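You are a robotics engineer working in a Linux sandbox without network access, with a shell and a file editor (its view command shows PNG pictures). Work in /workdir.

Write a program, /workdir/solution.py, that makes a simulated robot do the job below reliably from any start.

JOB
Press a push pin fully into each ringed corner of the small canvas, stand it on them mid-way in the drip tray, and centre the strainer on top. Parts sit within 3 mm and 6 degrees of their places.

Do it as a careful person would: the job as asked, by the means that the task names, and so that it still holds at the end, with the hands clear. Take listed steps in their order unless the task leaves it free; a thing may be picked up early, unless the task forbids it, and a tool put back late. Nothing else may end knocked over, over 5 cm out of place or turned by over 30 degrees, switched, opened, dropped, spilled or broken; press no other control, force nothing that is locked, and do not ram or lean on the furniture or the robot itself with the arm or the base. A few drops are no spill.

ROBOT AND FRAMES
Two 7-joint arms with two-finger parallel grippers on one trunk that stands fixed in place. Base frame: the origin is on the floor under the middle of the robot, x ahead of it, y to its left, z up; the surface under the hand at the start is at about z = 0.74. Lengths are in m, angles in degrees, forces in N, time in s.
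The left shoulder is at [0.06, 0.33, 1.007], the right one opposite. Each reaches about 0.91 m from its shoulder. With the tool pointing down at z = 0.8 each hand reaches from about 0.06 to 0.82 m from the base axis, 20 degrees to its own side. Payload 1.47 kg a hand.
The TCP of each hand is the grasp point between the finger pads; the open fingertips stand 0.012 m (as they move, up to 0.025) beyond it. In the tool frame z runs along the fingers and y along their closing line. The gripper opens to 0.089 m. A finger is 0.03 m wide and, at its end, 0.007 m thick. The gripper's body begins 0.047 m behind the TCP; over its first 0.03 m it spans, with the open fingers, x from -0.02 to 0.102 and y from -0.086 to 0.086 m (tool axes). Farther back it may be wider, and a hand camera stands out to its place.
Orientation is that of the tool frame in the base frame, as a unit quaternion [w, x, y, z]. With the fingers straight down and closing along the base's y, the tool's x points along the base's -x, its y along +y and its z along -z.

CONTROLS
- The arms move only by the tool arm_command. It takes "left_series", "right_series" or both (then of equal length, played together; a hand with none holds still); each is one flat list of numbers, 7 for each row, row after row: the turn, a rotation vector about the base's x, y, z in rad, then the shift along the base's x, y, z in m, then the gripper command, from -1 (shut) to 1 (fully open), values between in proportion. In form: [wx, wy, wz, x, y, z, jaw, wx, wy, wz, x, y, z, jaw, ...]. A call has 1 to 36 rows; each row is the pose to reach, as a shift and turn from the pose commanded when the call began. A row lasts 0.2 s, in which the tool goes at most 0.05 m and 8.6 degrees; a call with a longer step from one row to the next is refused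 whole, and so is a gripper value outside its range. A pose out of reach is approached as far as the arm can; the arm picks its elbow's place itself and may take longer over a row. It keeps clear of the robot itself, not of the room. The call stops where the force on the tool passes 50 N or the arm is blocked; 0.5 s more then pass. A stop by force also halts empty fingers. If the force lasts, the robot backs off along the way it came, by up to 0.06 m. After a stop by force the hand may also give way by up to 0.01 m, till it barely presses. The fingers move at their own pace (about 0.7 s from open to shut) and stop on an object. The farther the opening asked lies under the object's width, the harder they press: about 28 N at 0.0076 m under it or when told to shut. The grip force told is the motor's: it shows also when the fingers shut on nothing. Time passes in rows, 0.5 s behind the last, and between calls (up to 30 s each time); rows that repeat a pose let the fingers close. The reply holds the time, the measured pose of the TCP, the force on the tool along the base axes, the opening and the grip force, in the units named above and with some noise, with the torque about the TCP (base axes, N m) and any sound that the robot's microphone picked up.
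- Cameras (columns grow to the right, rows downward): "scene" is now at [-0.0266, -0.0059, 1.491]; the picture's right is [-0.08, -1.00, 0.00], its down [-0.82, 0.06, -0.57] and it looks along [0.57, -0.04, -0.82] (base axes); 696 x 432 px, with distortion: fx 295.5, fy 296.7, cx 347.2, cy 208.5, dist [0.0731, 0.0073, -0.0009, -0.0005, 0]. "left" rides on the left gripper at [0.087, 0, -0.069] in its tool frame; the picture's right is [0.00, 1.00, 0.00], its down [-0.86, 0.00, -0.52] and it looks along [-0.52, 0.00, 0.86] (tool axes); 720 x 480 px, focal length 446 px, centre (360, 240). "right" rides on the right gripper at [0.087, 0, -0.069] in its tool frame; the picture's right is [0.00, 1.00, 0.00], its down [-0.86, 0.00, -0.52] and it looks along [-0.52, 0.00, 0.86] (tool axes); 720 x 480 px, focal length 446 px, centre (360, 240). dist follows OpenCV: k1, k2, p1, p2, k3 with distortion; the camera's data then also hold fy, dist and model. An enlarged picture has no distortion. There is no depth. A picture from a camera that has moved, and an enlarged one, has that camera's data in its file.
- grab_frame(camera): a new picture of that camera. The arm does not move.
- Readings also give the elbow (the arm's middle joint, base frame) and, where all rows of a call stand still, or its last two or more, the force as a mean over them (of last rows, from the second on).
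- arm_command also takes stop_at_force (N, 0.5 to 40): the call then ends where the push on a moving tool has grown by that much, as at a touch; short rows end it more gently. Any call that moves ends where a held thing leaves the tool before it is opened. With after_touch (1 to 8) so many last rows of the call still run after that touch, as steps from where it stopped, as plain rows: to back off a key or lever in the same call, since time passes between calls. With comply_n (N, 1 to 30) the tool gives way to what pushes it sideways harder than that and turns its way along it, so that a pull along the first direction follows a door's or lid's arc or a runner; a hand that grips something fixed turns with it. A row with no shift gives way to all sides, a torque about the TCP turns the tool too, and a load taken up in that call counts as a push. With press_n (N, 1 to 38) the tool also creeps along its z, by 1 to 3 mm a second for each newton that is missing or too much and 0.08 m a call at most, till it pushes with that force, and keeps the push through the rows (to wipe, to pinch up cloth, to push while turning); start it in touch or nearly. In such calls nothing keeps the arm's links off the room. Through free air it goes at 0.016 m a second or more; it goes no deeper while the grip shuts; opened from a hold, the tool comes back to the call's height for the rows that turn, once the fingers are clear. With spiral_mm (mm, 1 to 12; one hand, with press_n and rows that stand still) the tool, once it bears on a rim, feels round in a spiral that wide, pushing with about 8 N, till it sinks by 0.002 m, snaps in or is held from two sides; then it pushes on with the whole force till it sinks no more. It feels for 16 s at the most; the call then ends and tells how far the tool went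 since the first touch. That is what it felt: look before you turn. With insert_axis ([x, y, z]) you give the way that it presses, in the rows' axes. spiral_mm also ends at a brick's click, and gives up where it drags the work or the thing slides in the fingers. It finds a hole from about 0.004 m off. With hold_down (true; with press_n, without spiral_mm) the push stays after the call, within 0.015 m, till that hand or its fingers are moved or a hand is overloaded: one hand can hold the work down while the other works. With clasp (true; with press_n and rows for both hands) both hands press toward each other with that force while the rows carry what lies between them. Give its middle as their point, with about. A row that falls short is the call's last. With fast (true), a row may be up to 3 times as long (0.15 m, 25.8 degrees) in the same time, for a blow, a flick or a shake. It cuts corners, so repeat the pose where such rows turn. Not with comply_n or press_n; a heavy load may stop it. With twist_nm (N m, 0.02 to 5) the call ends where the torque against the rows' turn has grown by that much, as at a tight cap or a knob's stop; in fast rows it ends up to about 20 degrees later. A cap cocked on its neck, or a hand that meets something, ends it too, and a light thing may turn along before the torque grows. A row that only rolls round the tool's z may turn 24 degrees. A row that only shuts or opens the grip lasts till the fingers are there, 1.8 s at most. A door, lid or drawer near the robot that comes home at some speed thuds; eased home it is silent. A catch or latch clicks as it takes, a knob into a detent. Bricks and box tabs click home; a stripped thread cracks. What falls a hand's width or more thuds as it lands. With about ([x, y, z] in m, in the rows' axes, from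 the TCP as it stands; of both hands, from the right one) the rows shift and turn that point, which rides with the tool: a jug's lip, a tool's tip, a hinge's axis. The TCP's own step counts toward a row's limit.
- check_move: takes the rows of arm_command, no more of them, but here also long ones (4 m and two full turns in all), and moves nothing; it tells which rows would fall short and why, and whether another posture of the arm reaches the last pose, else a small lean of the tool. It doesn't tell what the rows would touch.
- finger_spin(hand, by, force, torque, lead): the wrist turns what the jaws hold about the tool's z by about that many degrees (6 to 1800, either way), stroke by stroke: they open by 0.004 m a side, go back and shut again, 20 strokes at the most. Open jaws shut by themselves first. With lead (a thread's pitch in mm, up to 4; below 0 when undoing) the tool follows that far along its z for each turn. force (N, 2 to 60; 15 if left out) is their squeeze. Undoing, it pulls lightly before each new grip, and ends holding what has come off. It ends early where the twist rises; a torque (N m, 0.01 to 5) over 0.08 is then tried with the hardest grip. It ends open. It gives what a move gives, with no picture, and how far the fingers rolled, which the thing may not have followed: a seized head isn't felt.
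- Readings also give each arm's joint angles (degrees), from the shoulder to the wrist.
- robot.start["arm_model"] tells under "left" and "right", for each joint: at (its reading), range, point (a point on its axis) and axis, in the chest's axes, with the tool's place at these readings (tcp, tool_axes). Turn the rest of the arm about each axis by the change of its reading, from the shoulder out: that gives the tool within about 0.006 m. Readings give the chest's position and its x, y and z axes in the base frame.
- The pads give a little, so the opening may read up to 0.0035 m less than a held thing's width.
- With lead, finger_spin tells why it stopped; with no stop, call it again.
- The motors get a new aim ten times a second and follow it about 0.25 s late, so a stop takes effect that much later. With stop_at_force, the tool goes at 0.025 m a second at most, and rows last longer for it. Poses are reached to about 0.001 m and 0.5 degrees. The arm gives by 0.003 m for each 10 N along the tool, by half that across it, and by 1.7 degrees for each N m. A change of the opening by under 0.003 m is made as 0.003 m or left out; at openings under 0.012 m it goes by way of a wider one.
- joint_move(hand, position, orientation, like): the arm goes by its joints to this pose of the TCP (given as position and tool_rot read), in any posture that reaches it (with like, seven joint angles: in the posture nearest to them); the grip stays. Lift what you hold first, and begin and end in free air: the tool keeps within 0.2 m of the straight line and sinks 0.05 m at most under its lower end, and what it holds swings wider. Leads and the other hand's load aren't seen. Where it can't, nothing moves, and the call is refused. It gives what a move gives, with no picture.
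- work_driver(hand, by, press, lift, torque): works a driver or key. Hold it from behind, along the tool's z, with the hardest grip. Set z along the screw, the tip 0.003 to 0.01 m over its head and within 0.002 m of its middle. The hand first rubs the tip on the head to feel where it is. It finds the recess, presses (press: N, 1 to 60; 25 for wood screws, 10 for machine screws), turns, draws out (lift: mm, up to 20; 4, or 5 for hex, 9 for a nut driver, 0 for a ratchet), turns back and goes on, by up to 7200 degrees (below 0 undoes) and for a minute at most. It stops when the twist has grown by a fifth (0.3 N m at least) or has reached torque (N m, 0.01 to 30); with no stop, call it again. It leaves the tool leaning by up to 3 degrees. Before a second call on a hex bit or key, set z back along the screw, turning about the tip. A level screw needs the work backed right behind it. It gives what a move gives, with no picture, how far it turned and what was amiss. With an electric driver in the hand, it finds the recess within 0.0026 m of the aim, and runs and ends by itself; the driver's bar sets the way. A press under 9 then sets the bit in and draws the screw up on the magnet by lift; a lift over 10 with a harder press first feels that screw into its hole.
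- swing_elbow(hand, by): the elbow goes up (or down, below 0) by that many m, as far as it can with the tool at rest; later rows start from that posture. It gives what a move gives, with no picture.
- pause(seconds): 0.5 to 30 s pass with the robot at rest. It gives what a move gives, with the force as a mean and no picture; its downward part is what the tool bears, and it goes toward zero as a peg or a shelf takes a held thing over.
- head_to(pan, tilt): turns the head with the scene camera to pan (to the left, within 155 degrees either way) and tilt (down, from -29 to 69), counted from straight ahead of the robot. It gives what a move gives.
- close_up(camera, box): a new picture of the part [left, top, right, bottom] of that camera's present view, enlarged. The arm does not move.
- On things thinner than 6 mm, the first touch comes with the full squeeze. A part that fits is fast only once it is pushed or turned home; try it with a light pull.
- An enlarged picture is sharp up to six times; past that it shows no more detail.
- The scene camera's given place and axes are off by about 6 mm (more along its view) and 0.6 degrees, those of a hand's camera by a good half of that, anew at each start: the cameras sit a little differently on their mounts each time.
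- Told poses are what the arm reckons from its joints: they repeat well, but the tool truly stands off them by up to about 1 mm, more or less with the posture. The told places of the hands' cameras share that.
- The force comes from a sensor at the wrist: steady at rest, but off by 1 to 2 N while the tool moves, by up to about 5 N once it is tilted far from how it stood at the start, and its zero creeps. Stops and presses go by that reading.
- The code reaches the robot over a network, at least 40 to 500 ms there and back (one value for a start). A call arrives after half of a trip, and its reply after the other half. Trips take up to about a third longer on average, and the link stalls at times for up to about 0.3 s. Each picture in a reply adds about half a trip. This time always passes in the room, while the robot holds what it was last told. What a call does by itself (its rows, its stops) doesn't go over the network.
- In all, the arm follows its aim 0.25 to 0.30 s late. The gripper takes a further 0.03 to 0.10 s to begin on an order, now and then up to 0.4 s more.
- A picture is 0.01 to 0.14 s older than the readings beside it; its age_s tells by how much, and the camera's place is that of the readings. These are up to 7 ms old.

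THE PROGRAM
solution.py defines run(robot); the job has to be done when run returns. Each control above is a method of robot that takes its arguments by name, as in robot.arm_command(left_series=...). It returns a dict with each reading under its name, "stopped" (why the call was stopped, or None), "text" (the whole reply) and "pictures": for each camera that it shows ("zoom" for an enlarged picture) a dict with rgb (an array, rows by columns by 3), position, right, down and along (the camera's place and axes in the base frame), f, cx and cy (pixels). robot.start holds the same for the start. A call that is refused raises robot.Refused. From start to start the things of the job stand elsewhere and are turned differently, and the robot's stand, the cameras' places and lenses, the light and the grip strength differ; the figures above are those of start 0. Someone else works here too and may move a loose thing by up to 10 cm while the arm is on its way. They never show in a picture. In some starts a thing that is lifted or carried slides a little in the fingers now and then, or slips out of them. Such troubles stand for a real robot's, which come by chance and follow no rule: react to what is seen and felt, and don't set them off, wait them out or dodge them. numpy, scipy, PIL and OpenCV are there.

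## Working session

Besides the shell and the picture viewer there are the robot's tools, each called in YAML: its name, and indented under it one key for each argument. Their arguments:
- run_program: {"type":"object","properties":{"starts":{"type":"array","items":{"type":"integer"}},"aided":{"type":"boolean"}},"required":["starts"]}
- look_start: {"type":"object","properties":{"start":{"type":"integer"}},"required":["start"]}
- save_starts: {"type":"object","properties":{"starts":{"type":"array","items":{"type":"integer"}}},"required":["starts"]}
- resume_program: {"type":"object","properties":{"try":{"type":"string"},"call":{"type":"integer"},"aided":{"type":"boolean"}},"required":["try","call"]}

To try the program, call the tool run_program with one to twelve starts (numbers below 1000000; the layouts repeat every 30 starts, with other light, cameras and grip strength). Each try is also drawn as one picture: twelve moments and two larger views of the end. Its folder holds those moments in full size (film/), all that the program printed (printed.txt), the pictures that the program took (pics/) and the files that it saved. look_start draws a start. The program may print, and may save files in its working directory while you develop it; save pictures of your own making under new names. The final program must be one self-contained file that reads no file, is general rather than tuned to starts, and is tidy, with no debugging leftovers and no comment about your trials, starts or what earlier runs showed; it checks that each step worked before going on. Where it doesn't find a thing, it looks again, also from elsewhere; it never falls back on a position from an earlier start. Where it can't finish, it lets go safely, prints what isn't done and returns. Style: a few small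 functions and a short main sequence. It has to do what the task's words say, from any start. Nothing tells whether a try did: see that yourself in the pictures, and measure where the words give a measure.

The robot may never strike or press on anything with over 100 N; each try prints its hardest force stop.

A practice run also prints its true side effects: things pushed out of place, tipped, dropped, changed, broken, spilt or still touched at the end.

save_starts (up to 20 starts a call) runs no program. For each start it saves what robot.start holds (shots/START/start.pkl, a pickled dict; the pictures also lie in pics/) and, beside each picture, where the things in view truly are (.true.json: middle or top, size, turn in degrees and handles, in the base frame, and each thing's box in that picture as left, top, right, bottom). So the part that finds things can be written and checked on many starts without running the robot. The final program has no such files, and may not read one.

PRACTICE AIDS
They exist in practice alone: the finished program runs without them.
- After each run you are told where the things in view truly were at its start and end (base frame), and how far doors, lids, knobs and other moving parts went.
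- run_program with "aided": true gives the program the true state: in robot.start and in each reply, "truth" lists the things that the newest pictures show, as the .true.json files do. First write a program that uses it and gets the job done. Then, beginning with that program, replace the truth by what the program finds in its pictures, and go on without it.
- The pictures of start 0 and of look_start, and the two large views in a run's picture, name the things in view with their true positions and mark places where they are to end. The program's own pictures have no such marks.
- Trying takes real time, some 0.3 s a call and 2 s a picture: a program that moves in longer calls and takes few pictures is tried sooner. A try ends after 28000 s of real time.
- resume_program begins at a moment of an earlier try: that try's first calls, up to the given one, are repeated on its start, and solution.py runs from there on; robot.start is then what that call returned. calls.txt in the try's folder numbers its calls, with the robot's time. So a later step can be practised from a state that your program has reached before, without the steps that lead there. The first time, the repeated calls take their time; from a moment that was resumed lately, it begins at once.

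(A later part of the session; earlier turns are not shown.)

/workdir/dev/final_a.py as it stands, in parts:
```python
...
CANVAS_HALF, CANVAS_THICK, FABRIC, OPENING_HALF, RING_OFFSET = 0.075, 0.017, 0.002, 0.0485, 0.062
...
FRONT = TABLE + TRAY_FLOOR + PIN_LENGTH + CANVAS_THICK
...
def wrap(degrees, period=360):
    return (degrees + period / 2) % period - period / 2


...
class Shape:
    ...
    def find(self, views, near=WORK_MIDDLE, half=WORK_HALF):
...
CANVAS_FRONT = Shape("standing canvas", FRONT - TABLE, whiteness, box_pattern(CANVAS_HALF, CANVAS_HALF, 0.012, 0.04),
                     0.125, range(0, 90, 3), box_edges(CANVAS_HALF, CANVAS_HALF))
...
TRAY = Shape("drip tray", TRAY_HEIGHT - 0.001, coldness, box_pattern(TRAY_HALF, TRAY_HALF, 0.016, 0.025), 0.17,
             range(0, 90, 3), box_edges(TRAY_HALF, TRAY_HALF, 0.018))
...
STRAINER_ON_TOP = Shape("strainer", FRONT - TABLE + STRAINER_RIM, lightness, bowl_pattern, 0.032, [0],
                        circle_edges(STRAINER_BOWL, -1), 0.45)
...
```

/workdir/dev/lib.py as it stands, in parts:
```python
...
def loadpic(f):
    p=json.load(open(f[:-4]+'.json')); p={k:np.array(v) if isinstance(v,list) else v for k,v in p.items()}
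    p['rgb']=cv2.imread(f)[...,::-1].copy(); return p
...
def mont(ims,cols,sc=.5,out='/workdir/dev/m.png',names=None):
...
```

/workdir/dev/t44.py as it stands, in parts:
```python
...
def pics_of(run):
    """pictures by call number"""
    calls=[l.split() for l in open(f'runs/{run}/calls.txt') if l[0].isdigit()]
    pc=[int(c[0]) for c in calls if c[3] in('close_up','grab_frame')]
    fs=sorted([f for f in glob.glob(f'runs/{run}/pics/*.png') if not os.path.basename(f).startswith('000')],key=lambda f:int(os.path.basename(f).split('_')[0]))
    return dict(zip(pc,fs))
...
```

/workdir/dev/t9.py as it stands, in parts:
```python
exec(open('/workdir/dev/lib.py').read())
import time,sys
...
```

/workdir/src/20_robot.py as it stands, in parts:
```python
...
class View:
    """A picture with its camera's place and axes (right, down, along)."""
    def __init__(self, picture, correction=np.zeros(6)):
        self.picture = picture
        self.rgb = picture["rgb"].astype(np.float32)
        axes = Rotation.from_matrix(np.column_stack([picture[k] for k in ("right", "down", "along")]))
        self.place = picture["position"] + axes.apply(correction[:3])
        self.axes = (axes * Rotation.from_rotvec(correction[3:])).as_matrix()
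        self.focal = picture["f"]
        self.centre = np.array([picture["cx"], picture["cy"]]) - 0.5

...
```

View /workdir/runs/070_start148/pics/642_left.png

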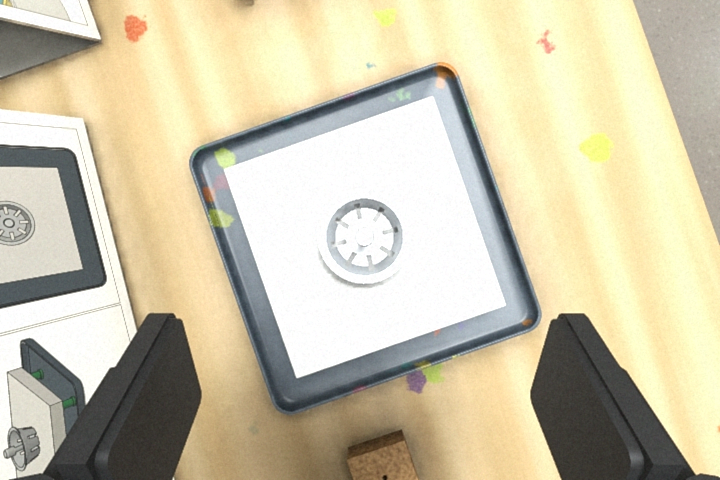

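```bash
cd /workdir && cat > dev/t60.py <<'E'
import sys
exec(open('/workdir/dev/lib.py').read())
import os
ims=[];names=[]
for run in sorted(glob.glob('/workdir/runs/'+sys.argv[1]+'_*')):
    fs=sorted(glob.glob(run+'/pics/*.png'),key=lambda f:int(os.path.basename(f).split('_')[0]))
    p=loadpic(fs[-1]); v=View(p)
    mid=p['position']+p['along']*(p['position'][2]-FRONT)/-p['along'][2]
    front=CANVAS_FRONT.find([v],mid,0.04); tray=TRAY.find([v],mid,0.04)
    st=front and STRAINER_ON_TOP.find([v],front.place,CANVAS_HALF)
    if not (front and tray and st): print(run,'?',front,tray,st); continue
    print(os.path.basename(run),'tray',tray.place[:2],'canvas-tray mm',(front.place-tray.place)[:2]*1e3,'deg %.1f'%wrap(front.yaw-tray.yaw,90),'strainer-canvas mm',(st.place-front.place)[:2]*1e3)
    ims.append(p['rgb']);names.append(os.path.basename(run))
mont(ims,4,.5,names=names)
E
python3 dev/t60.py 070
```

```text
070_start140 tray [ 0.677  -0.1112] canvas-tray mm [-0.0734 -0.3587] deg -0.6 strainer-canvas mm [0.6182 0.6598]
070_start141 tray [ 0.6782 -0.0329] canvas-tray mm [ 0.4523 -1.2138] deg -0.1 strainer-canvas mm [-0.1112 -0.7517]
070_start142 tray [0.6006 0.102 ] canvas-tray mm [0.2269 1.125 ] deg 0.1 strainer-canvas mm [ 0.2733 -0.3209]
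070_start145 tray [0.6058 0.1026] canvas-tray mm [ 0.5911 -0.0058] deg -1.2 strainer-canvas mm [-0.2044  0.9071]
070_start147 tray [ 0.6804 -0.1068] canvas-tray mm [-0.6925  0.4384] deg 0.7 strainer-canvas mm [-0.1673 -0.6774]
070_start148 tray [0.7106 0.0998] canvas-tray mm [0.8144 0.2084] deg -0.1 strainer-canvas mm [-0.0078  0.2615]
070_start149 tray [ 0.7437 -0.1064] canvas-tray mm [-0.1201 -1.2154] deg 0.2 strainer-canvas mm [0.2702 0.0939]
070_start150 tray [ 0.6761 -0.0399] canvas-tray mm [-0.8105  0.1434] deg -0.0 strainer-canvas mm [ 0.7339 -1.6299]
070_start152 tray [0.7074 0.054 ] canvas-tray mm [ 0.7579 -0.9867] deg -0.5 strainer-canvas mm [ 0.1725 -0.4112]
070_start159 tray [0.706  0.1064] canvas-tray mm [-0.1418 -0.0575] deg 0.0 strainer-canvas mm [-0.6523 -1.1449]
070_start163 tray [0.6053 0.0553] canvas-tray mm [-0.5754 -0.1668] deg 0.3 strainer-canvas mm [-0.115   0.8039]
070_start174 tray [ 0.6775 -0.1124] canvas-tray mm [-0.0364 -0.6894] deg -0.0 strainer-canvas mm [-0.308  -0.1702]
```

View /workdir/dev/m.png

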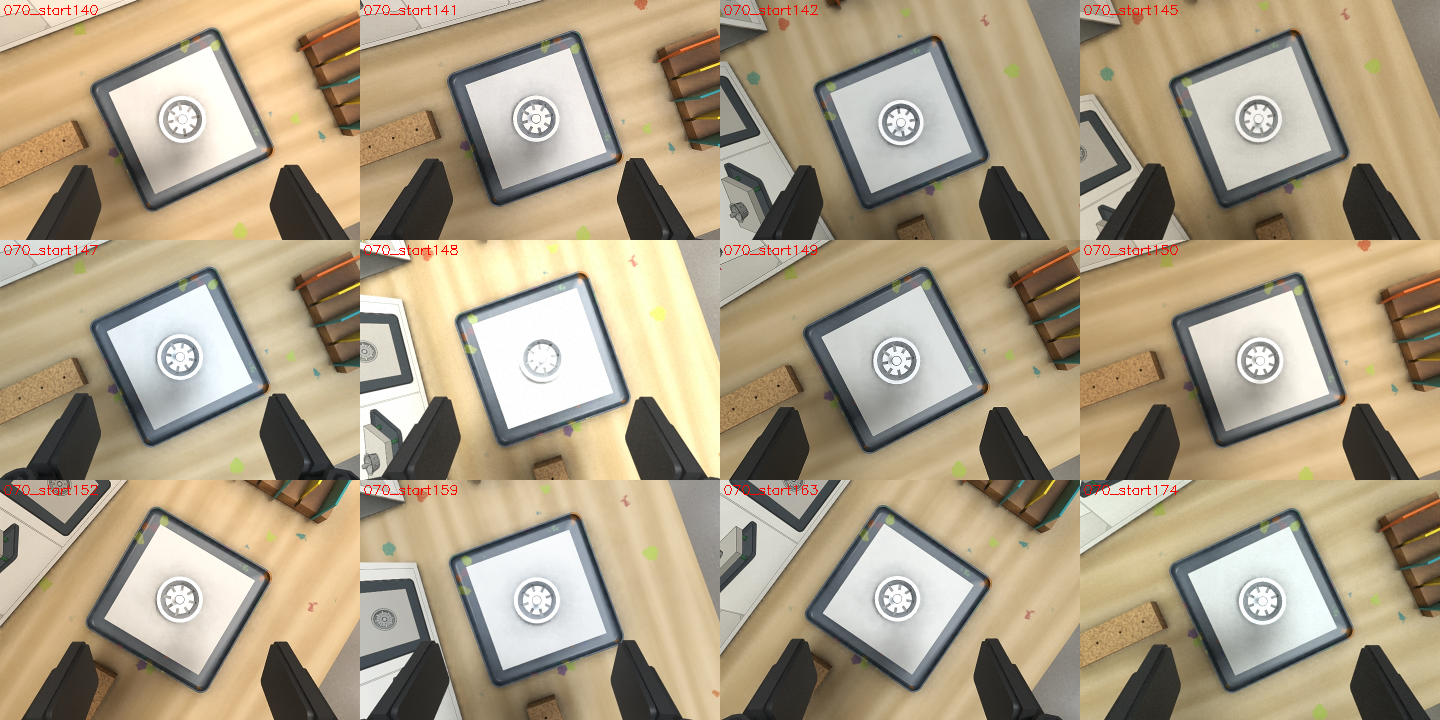

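run_program:
  starts: [181,183,184,185,187,188,190,192,194,196,198,206]

```text
start 181: the program ran to its end; ended at 675 s after 494 calls; force stops 0; side effects: none; picture: runs/071_start181/film.png
truly, at the start (base frame, m): small white canvas middle [0.366, 0.038, 0.748], turned -178.0 degrees; pouring strainer middle [0.698, 0.003, 0.757], turned -6.0 degrees; large push pin middle [0.588, 0.166, 0.751], turned 134.0 degrees; large push pin middle [0.523, 0.005, 0.747], turned 31.0 degrees; large push pin middle [0.556, 0.107, 0.751], turned -173.0 degrees; large push pin middle [0.501, 0.027, 0.747], turned 148.0 degrees; cork block middle [0.385, 0.197, 0.75], turned 0.0 degrees; canvas leaflet middle [0.517, 0.457, 0.873], turned -2.0 degrees; drip tray middle [0.605, 0.152, 0.747], turned 0.0 degrees
truly, at the end (base frame, m): small white canvas middle [0.606, 0.151, 0.772], turned 0.0 degrees; pouring strainer middle [0.606, 0.152, 0.798], turned 8.0 degrees; canvas leaflet middle [0.517, 0.457, 0.873], turned -2.0 degrees; cork block middle [0.385, 0.197, 0.75], turned 0.0 degrees

start 183: the program ran to its end; ended at 661 s after 487 calls; force stops 0; side effects: none; picture: runs/071_start183/film.png
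truly, at the start (base frame, m): small white canvas middle [0.378, -0.007, 0.748], turned 90.0 degrees; pouring strainer middle [0.642, -0.062, 0.757], turned -102.0 degrees; large push pin middle [0.376, 0.213, 0.747], turned 56.0 degrees; large push pin middle [0.463, 0.205, 0.747], turned -29.0 degrees; large push pin middle [0.556, 0.056, 0.751], turned -89.0 degrees; large push pin middle [0.568, -0.088, 0.747], turned 123.0 degrees; canvas leaflet middle [0.556, 0.369, 0.873], turned -5.0 degrees; drip tray middle [0.605, 0.102, 0.747], turned 0.0 degrees; cork block middle [0.385, 0.147, 0.75], turned 0.0 degrees; medium divider middle [0.855, -0.007, 0.775], turned 0.0 degrees; short divider middle [0.855, 0.025, 0.775], turned 0.0 degrees; medium divider middle [0.855, 0.057, 0.775], turned 0.0 degrees; short divider middle [0.855, 0.089, 0.775], turned 0.0 degrees; slotted block middle [0.855, 0.057, 0.751], turned 0.0 degrees
truly, at the end (base frame, m): small white canvas middle [0.605, 0.101, 0.772], turned -1.0 degrees; pouring strainer middle [0.605, 0.102, 0.798], turned -89.0 degrees; canvas leaflet middle [0.556, 0.369, 0.873], turned -5.0 degrees; cork block middle [0.385, 0.147, 0.75], turned 0.0 degrees

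start 184: the program ran to its end; ended at 757 s after 562 calls; force stops 0; side effects: none; picture: runs/071_start184/film.png
truly, at the start (base frame, m): small white canvas middle [0.409, 0.011, 0.748], turned 142.0 degrees; pouring strainer middle [0.536, -0.13, 0.757], turned 174.0 degrees; large push pin middle [0.649, 0.023, 0.751], turned 61.0 degrees; large push pin middle [0.65, -0.132, 0.751], turned 4.0 degrees; large push pin middle [0.481, 0.075, 0.747], turned 14.0 degrees; large push pin middle [0.584, 0.241, 0.747], turned 63.0 degrees; cork block middle [0.553, 0.15, 0.75], turned -45.0 degrees; canvas leaflet middle [0.808, 0.231, 0.873], turned -49.0 degrees; drip tray middle [0.677, -0.038, 0.747], turned -45.0 degrees
truly, at the end (base frame, m): small white canvas middle [0.678, -0.038, 0.772], turned -135.0 degrees; pouring strainer middle [0.678, -0.038, 0.798], turned 177.0 degrees; large push pin middle [0.59, -0.038, 0.758], turned 11.0 degrees; large push pin middle [0.765, -0.038, 0.759], turned -84.0 degrees; large push pin middle [0.677, 0.05, 0.758], turned 134.0 degrees; large push pin middle [0.678, -0.126, 0.759], turned 10.0 degrees; cork block middle [0.553, 0.15, 0.75], turned -45.0 degrees

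start 185: the program ran to its end; ended at 616 s after 481 calls; force stops 0; side effects: none; picture: runs/071_start185/film.png
truly, at the start (base frame, m): small white canvas middle [0.415, 0.0, 0.748], turned -105.0 degrees; pouring strainer middle [0.707, -0.073, 0.757], turned 9.0 degrees; large push pin middle [0.628, 0.128, 0.751], turned -176.0 degrees; large push pin middle [0.584, 0.127, 0.751], turned -166.0 degrees; large push pin middle [0.516, -0.109, 0.747], turned 178.0 degrees; large push pin middle [0.568, -0.135, 0.747], turned -47.0 degrees; cork block middle [0.435, 0.147, 0.75], turned 0.0 degrees; canvas leaflet middle [0.575, 0.361, 0.873], turned -5.0 degrees; drip tray middle [0.655, 0.102, 0.747], turned 0.0 degrees
truly, at the end (base frame, m): small white canvas middle [0.654, 0.101, 0.772], turned -90.0 degrees; pouring strainer middle [0.655, 0.102, 0.798], turned 24.0 degrees; canvas leaflet middle [0.575, 0.361, 0.873], turned -5.0 degrees; cork block middle [0.435, 0.147, 0.75], turned 0.0 degrees

start 187: the program ran to its end; ended at 840 s after 550 calls; force stops 0; side effects: none; picture: runs/071_start187/film.png
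truly, at the start (base frame, m): small white canvas middle [0.477, -0.026, 0.748], turned 2.0 degrees; pouring strainer middle [0.644, -0.068, 0.757], turned -174.0 degrees; large push pin middle [0.561, 0.032, 0.747], turned -43.0 degrees; large push pin middle [0.661, 0.138, 0.751], turned 108.0 degrees; large push pin middle [0.667, -0.14, 0.747], turned 100.0 degrees; large push pin middle [0.673, 0.07, 0.751], turned 109.0 degrees; cork block middle [0.485, 0.147, 0.75], turned 0.0 degrees; canvas leaflet middle [0.602, 0.408, 0.873], turned 5.0 degrees; drip tray middle [0.705, 0.102, 0.747], turned 0.0 degrees
truly, at the end (base frame, m): small white canvas middle [0.705, 0.102, 0.772], turned 180.0 degrees; pouring strainer middle [0.706, 0.102, 0.798], turned -159.0 degrees; large push pin middle [0.642, 0.041, 0.759], turned -63.0 degrees; canvas leaflet middle [0.602, 0.408, 0.873], turned 5.0 degrees; cork block middle [0.485, 0.147, 0.75], turned 0.0 degrees

start 188: the program ran to its end; ended at 730 s after 506 calls; force stops 0; side effects: none; picture: runs/071_start188/film.png
truly, at the start (base frame, m): small white canvas middle [0.363, -0.077, 0.748], turned -94.0 degrees; pouring strainer middle [0.695, -0.128, 0.757], turned 60.0 degrees; large push pin middle [0.449, -0.013, 0.754], turned 98.0 degrees; large push pin middle [0.476, 0.143, 0.747], turned -161.0 degrees; large push pin middle [0.571, -0.174, 0.747], turned -17.0 degrees; large push pin middle [0.586, 0.033, 0.751], turned -44.0 degrees; cork block middle [0.385, 0.097, 0.75], turned 0.0 degrees; drip tray middle [0.605, 0.052, 0.747], turned 0.0 degrees; canvas leaflet middle [0.547, 0.35, 0.873], turned -7.0 degrees
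truly, at the end (base frame, m): small white canvas middle [0.605, 0.052, 0.772], turned 180.0 degrees; pouring strainer middle [0.607, 0.052, 0.798], turned 78.0 degrees; large push pin middle [0.668, 0.114, 0.759], turned 47.0 degrees; large push pin middle [0.544, 0.114, 0.758], turned 109.0 degrees; large push pin middle [0.667, -0.01, 0.758], turned -161.0 degrees; large push pin middle [0.543, -0.01, 0.758], turned -77.0 degrees; canvas leaflet middle [0.547, 0.35, 0.873], turned -7.0 degrees; cork block middle [0.385, 0.097, 0.75], turned 0.0 degrees

start 190: the program ran to its end; ended at 991 s after 615 calls; force stops 0; side effects: none; picture: runs/071_start190/film.png
truly, at the start (base frame, m): small white canvas middle [0.386, -0.087, 0.748], turned 108.0 degrees; pouring strainer middle [0.685, -0.153, 0.757], turned -138.0 degrees; large push pin middle [0.553, 0.078, 0.751], turned 83.0 degrees; large push pin middle [0.467, 0.037, 0.747], turned -70.0 degrees; large push pin middle [0.649, -0.068, 0.747], turned -117.0 degrees; large push pin middle [0.562, -0.073, 0.747], turned 122.0 degrees; canvas leaflet middle [0.547, 0.32, 0.873], turned 1.0 degrees; cork block middle [0.385, 0.097, 0.75], turned 0.0 degrees; drip tray middle [0.605, 0.052, 0.747], turned 0.0 degrees; medium divider middle [0.855, -0.057, 0.775], turned 0.0 degrees
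truly, at the end (base frame, m): small white canvas middle [0.606, 0.053, 0.772], turned 0.0 degrees; pouring strainer middle [0.606, 0.053, 0.798], turned -118.0 degrees; large push pin middle [0.668, 0.115, 0.759], turned 122.0 degrees; large push pin middle [0.668, -0.009, 0.759], turned 115.0 degrees; large push pin middle [0.544, 0.116, 0.759], turned 143.0 degrees; large push pin middle [0.544, -0.008, 0.758], turned 44.0 degrees; canvas leaflet middle [0.547, 0.32, 0.873], turned 1.0 degrees; cork block middle [0.385, 0.097, 0.75], turned 0.0 degrees
Mishap: the left hand doesn't hold the canvas.

start 192: the program ran to its end; ended at 816 s after 519 calls; force stops 0; side effects: none; picture: runs/071_start192/film.png
truly, at the start (base frame, m): small white canvas middle [0.411, -0.023, 0.748], turned -1.0 degrees; pouring strainer middle [0.653, -0.138, 0.757], turned 50.0 degrees; large push pin middle [0.328, 0.18, 0.747], turned -136.0 degrees; large push pin middle [0.587, 0.127, 0.751], turned -87.0 degrees; large push pin middle [0.649, 0.096, 0.751], turned 145.0 degrees; large push pin middle [0.516, 0.064, 0.747], turned -105.0 degrees; canvas leaflet middle [0.552, 0.308, 0.873], turned 1.0 degrees; cork block middle [0.435, 0.097, 0.75], turned 0.0 degrees; drip tray middle [0.655, 0.052, 0.747], turned 0.0 degrees; medium divider middle [0.905, -0.057, 0.775], turned 0.0 degrees
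truly, at the end (base frame, m): small white canvas middle [0.655, 0.052, 0.772], turned -180.0 degrees; pouring strainer middle [0.656, 0.053, 0.798], turned 65.0 degrees; large push pin middle [0.717, -0.01, 0.758], turned -143.0 degrees; large push pin middle [0.717, 0.114, 0.759], turned -109.0 degrees; large push pin middle [0.593, 0.114, 0.758], turned -166.0 degrees; large push pin middle [0.593, -0.01, 0.759], turned -157.0 degrees; canvas leaflet middle [0.552, 0.308, 0.873], turned 1.0 degrees; cork block middle [0.435, 0.097, 0.75], turned 0.0 degrees
Mishap: a pin is no longer where it was.

start 194: the program ran to its end; ended at 701 s after 554 calls; force stops 0; side effects: none; picture: runs/071_start194/film.png
truly, at the start (base frame, m): small white canvas middle [0.407, -0.064, 0.748], turned 29.0 degrees; pouring strainer middle [0.543, -0.207, 0.757], turned 71.0 degrees; large push pin middle [0.548, 0.028, 0.747], turned -171.0 degrees; large push pin middle [0.436, 0.105, 0.747], turned -120.0 degrees; large push pin middle [0.508, 0.181, 0.747], turned -86.0 degrees; large push pin middle [0.613, 0.15, 0.747], turned 68.0 degrees; drip tray middle [0.677, -0.108, 0.747], turned -45.0 degrees; cork block middle [0.553, 0.079, 0.75], turned -45.0 degrees
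truly, at the end (base frame, m): small white canvas middle [0.677, -0.108, 0.772], turned 45.0 degrees; pouring strainer middle [0.677, -0.108, 0.798], turned 77.0 degrees; large push pin middle [0.677, -0.02, 0.759], turned 15.0 degrees; large push pin middle [0.765, -0.109, 0.759], turned 31.0 degrees; large push pin middle [0.589, -0.108, 0.758], turned 100.0 degrees; large push pin middle [0.676, -0.196, 0.759], turned -101.0 degrees
Mishap: a pin is no longer where it was.

start 196: the program ran to its end; ended at 782 s after 520 calls; force stops 0; side effects: none; picture: runs/071_start196/film.png
truly, at the start (base frame, m): small white canvas middle [0.431, -0.025, 0.748], turned -165.0 degrees; pouring strainer middle [0.598, -0.083, 0.757], turned 24.0 degrees; large push pin middle [0.36, 0.22, 0.747], turned 28.0 degrees; large push pin middle [0.521, 0.188, 0.747], turned -18.0 degrees; large push pin middle [0.6, 0.047, 0.751], turned -45.0 degrees; large push pin middle [0.637, 0.022, 0.751], turned -180.0 degrees; cork block middle [0.435, 0.147, 0.75], turned 0.0 degrees; canvas leaflet middle [0.552, 0.407, 0.873], turned -5.0 degrees; drip tray middle [0.655, 0.102, 0.747], turned 0.0 degrees
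truly, at the end (base frame, m): small white canvas middle [0.656, 0.101, 0.772], turned 0.0 degrees; pouring strainer middle [0.655, 0.102, 0.798], turned 41.0 degrees; large push pin middle [0.594, 0.039, 0.759], turned 41.0 degrees; canvas leaflet middle [0.552, 0.407, 0.873], turned -5.0 degrees; cork block middle [0.435, 0.147, 0.75], turned 0.0 degrees

start 198: the program ran to its end; ended at 651 s after 532 calls; force stops 0; side effects: none; picture: runs/071_start198/film.png
truly, at the start (base frame, m): small white canvas middle [0.373, -0.049, 0.748], turned 137.0 degrees; pouring strainer middle [0.623, -0.152, 0.757], turned -8.0 degrees; large push pin middle [0.476, 0.164, 0.747], turned -50.0 degrees; large push pin middle [0.534, 0.13, 0.751], turned 94.0 degrees; large push pin middle [0.481, -0.091, 0.747], turned -87.0 degrees; large push pin middle [0.588, -0.027, 0.751], turned -70.0 degrees; canvas leaflet middle [0.501, 0.346, 0.873], turned 1.0 degrees; cork block middle [0.385, 0.097, 0.75], turned 0.0 degrees; drip tray middle [0.605, 0.052, 0.747], turned 0.0 degrees
truly, at the end (base frame, m): small white canvas middle [0.607, 0.05, 0.772], turned 0.0 degrees; pouring strainer middle [0.606, 0.051, 0.798], turned 9.0 degrees; large push pin middle [0.668, -0.012, 0.759], turned 141.0 degrees; large push pin middle [0.544, -0.011, 0.758], turned -40.0 degrees; large push pin middle [0.669, 0.112, 0.758], turned 56.0 degrees; large push pin middle [0.545, 0.113, 0.759], turned -158.0 degrees; canvas leaflet middle [0.501, 0.346, 0.873], turned 1.0 degrees; cork block middle [0.385, 0.097, 0.75], turned 0.0 degrees

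start 206: the program ran to its end; ended at 895 s after 637 calls; force stops 0; side effects: none; picture: runs/071_start206/film.png
truly, at the start (base frame, m): small white canvas middle [0.365, -0.018, 0.748], turned 87.0 degrees; pouring strainer middle [0.672, -0.085, 0.757], turned -30.0 degrees; large push pin middle [0.519, -0.089, 0.747], turned 61.0 degrees; large push pin middle [0.555, 0.084, 0.751], turned 105.0 degrees; large push pin middle [0.371, 0.088, 0.747], turned -92.0 degrees; large push pin middle [0.476, 0.161, 0.747], turned 90.0 degrees; canvas leaflet middle [0.573, 0.387, 0.873], turned -3.0 degrees; drip tray middle [0.605, 0.102, 0.747], turned 0.0 degrees; cork block middle [0.385, 0.147, 0.75], turned 0.0 degrees; long divider middle [0.855, 0.121, 0.775], turned 0.0 degrees; short divider middle [0.855, 0.089, 0.775], turned 0.0 degrees; medium divider middle [0.855, 0.057, 0.775], turned 0.0 degrees; slotted block middle [0.855, 0.057, 0.751], turned 0.0 degrees; short divider middle [0.855, 0.025, 0.775], turned 0.0 degrees; medium divider middle [0.855, -0.007, 0.775], turned 0.0 degrees
truly, at the end (base frame, m): small white canvas middle [0.605, 0.101, 0.772], turned -180.0 degrees; pouring strainer middle [0.604, 0.102, 0.798], turned -13.0 degrees; canvas leaflet middle [0.573, 0.387, 0.873], turned -3.0 degrees; cork block middle [0.385, 0.147, 0.75], turned 0.0 degrees
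Mishap: a pin is no longer where it was.
Mishap: the left arm was held up on its way (stopped (left hand): the held thing left the tool; the commanded pose is now the measured one).
Mishap: the left hand doesn't hold the canvas.
```

```bash
cd /workdir && python3 dev/t60.py 071 && md5sum solution.py runs/071_start198/solution.py && ls runs/071_start198/pics | grep png | tr '\n' ' '
```

```text
071_start181 tray [0.6017 0.1474] canvas-tray mm [ 1.1681 -0.6939] deg 0.4 strainer-canvas mm [0.5959 0.9176]
071_start183 tray [0.6067 0.0988] canvas-tray mm [-0.0399 -1.0738] deg -0.7 strainer-canvas mm [0.0338 0.6269]
071_start184 tray [ 0.6805 -0.0382] canvas-tray mm [-0.0737  1.1305] deg 0.0 strainer-canvas mm [-0.2867 -0.0702]
071_start185 tray [0.6532 0.1062] canvas-tray mm [-0.4536 -1.2708] deg -0.2 strainer-canvas mm [0.6918 0.6496]
071_start187 tray [0.7049 0.1032] canvas-tray mm [-0.8908  0.2133] deg -0.3 strainer-canvas mm [1.018  0.0669]
071_start188 tray [0.6059 0.0555] canvas-tray mm [ 0.0818 -0.351 ] deg -0.3 strainer-canvas mm [ 1.3458 -0.427 ]
071_start190 tray [0.6069 0.0504] canvas-tray mm [0.2835 0.9311] deg -0.3 strainer-canvas mm [-0.1177 -0.1682]
071_start192 tray [0.6582 0.0473] canvas-tray mm [-0.2591  0.0325] deg 0.1 strainer-canvas mm [0.4903 1.3514]
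071_start194 tray [ 0.6746 -0.1071] canvas-tray mm [ 0.4002 -0.1937] deg -0.2 strainer-canvas mm [0.4223 0.0972]
071_start196 tray [0.6531 0.102 ] canvas-tray mm [ 0.5419 -1.0572] deg 0.1 strainer-canvas mm [-0.3089  0.767 ]
071_start198 tray [0.6038 0.0505] canvas-tray mm [ 0.8074 -0.7996] deg -0.4 strainer-canvas mm [-0.4074  0.9847]
071_start206 tray [0.6045 0.1017] canvas-tray mm [-0.2716 -0.6172] deg -0.0 strainer-canvas mm [-0.9116  1.0357]
5524acab8b982659f64e5e61c7dc46c0  solution.py
5524acab8b982659f64e5e61c7dc46c0  runs/071_start198/solution.py
000_left.png 000_right.png 000_scene.png 006_right.png 008_right.png 012_left.png 014_left.png 017_left.png 019_left.png 022_left.png 026_left.png 030_right.png 032_right.png 035_right.png 039_right.png 041_right.png 044_right.png 047_left.png 050_left.png 054_zoom.png 055_right.png 058_zoom.png 064_zoom.png 078_zoom.png 079_zoom.png 092_zoom.png 093_zoom.png 157_zoom.png 158_left.png 161_zoom.png 165_zoom.png 183_zoom.png 185_zoom.png 189_zoom.png 199_zoom.png 200_zoom.png 210_zoom.png 211_zoom.png 270_zoom.png 271_left.png 273_zoom.png 278_zoom.png 294_zoom.png 296_zoom.png 300_zoom.png 311_zoom.png 312_zoom.png 324_zoom.png 325_zoom.png 386_zoom.png 387_right.png 389_zoom.png 394_zoom.png 406_zoom.png 407_zoom.png 419_zoom.png 420_zoom.png 485_right.png 487_right.png 491_left.png 493_left.png 497_left.png 524_right.png 534_right.png 545_right.png 555_right.png 557_right.png 561_zoom.png 579_right.png 
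```

View /workdir/runs/071_start206/film.png

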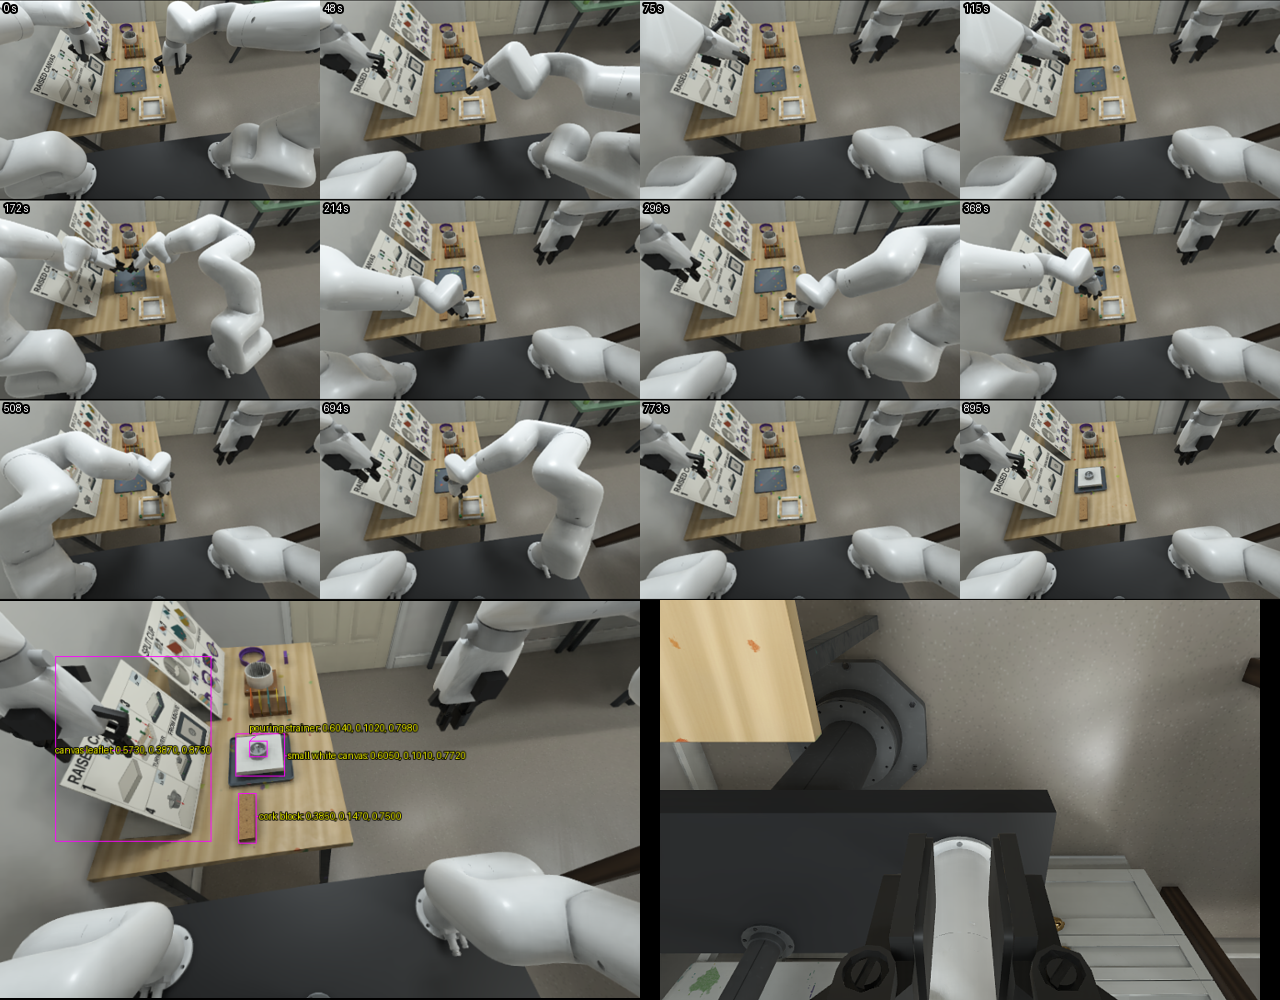

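```bash
cd /workdir && grep -H . runs/070_*/printed.txt runs/071_*/printed.txt; md5sum runs/07[01]_*/solution.py solution.py | cut -c1-32 | sort | uniq -c; grep -n "open(\|truth\|pickle\|imwrite\|imread" solution.py; python3 -m py_compile solution.py && echo ok
```

```text
runs/070_start140/printed.txt:Mishap: the right hand doesn't hold the strainer.
runs/070_start148/printed.txt:Mishap: a pin is no longer where it was.
runs/070_start149/printed.txt:Mishap: the right hand doesn't hold the strainer.
runs/070_start174/printed.txt:Mishap: the left hand did not get to its place (stopped in row 4 (left hand): the held thing left the tool; the commanded pose is now the measured one).
runs/071_start190/printed.txt:Mishap: the left hand doesn't hold the canvas.
runs/071_start192/printed.txt:Mishap: a pin is no longer where it was.
runs/071_start194/printed.txt:Mishap: a pin is no longer where it was.
runs/071_start206/printed.txt:Mishap: a pin is no longer where it was.
runs/071_start206/printed.txt:Mishap: the left arm was held up on its way (stopped (left hand): the held thing left the tool; the commanded pose is now the measured one).
runs/071_start206/printed.txt:Mishap: the left hand doesn't hold the canvas.
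     25 5524acab8b982659f64e5e61c7dc46c0
ok
```

View /workdir/dev/m.png

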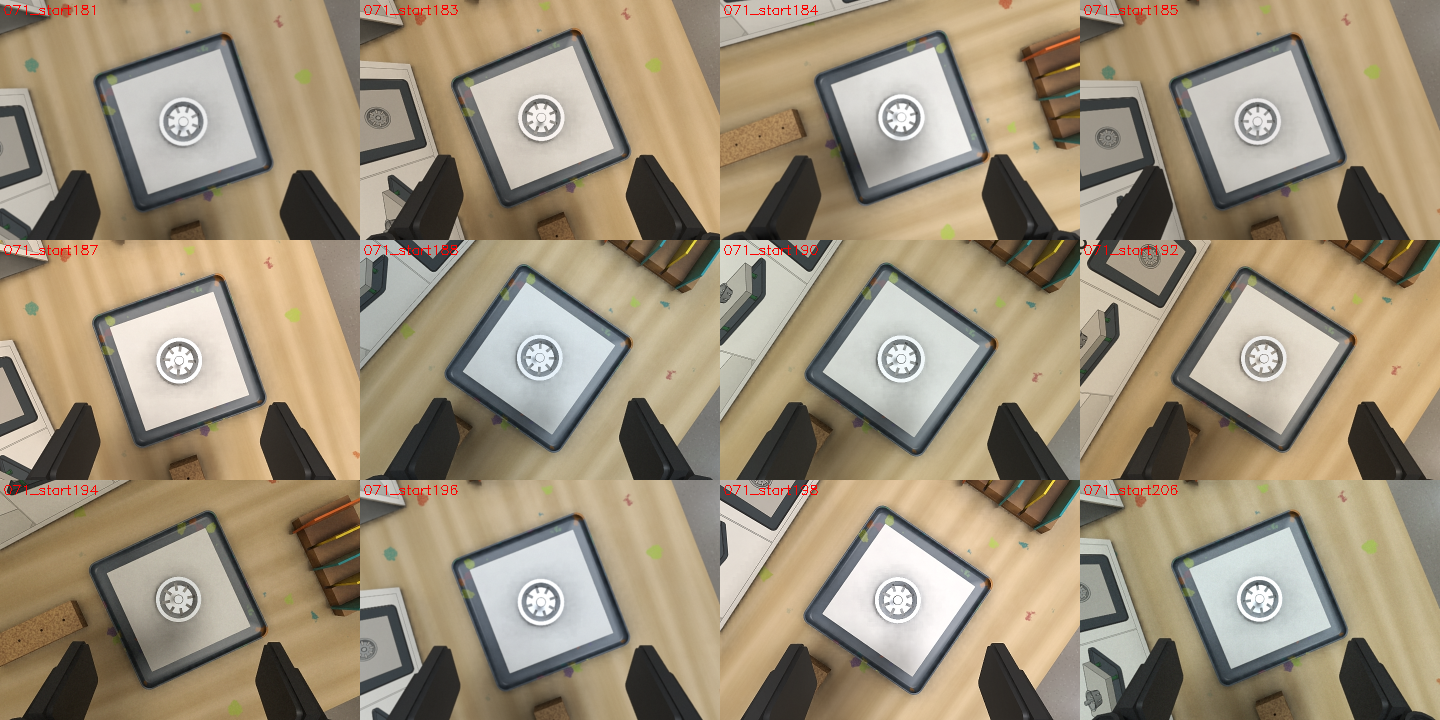

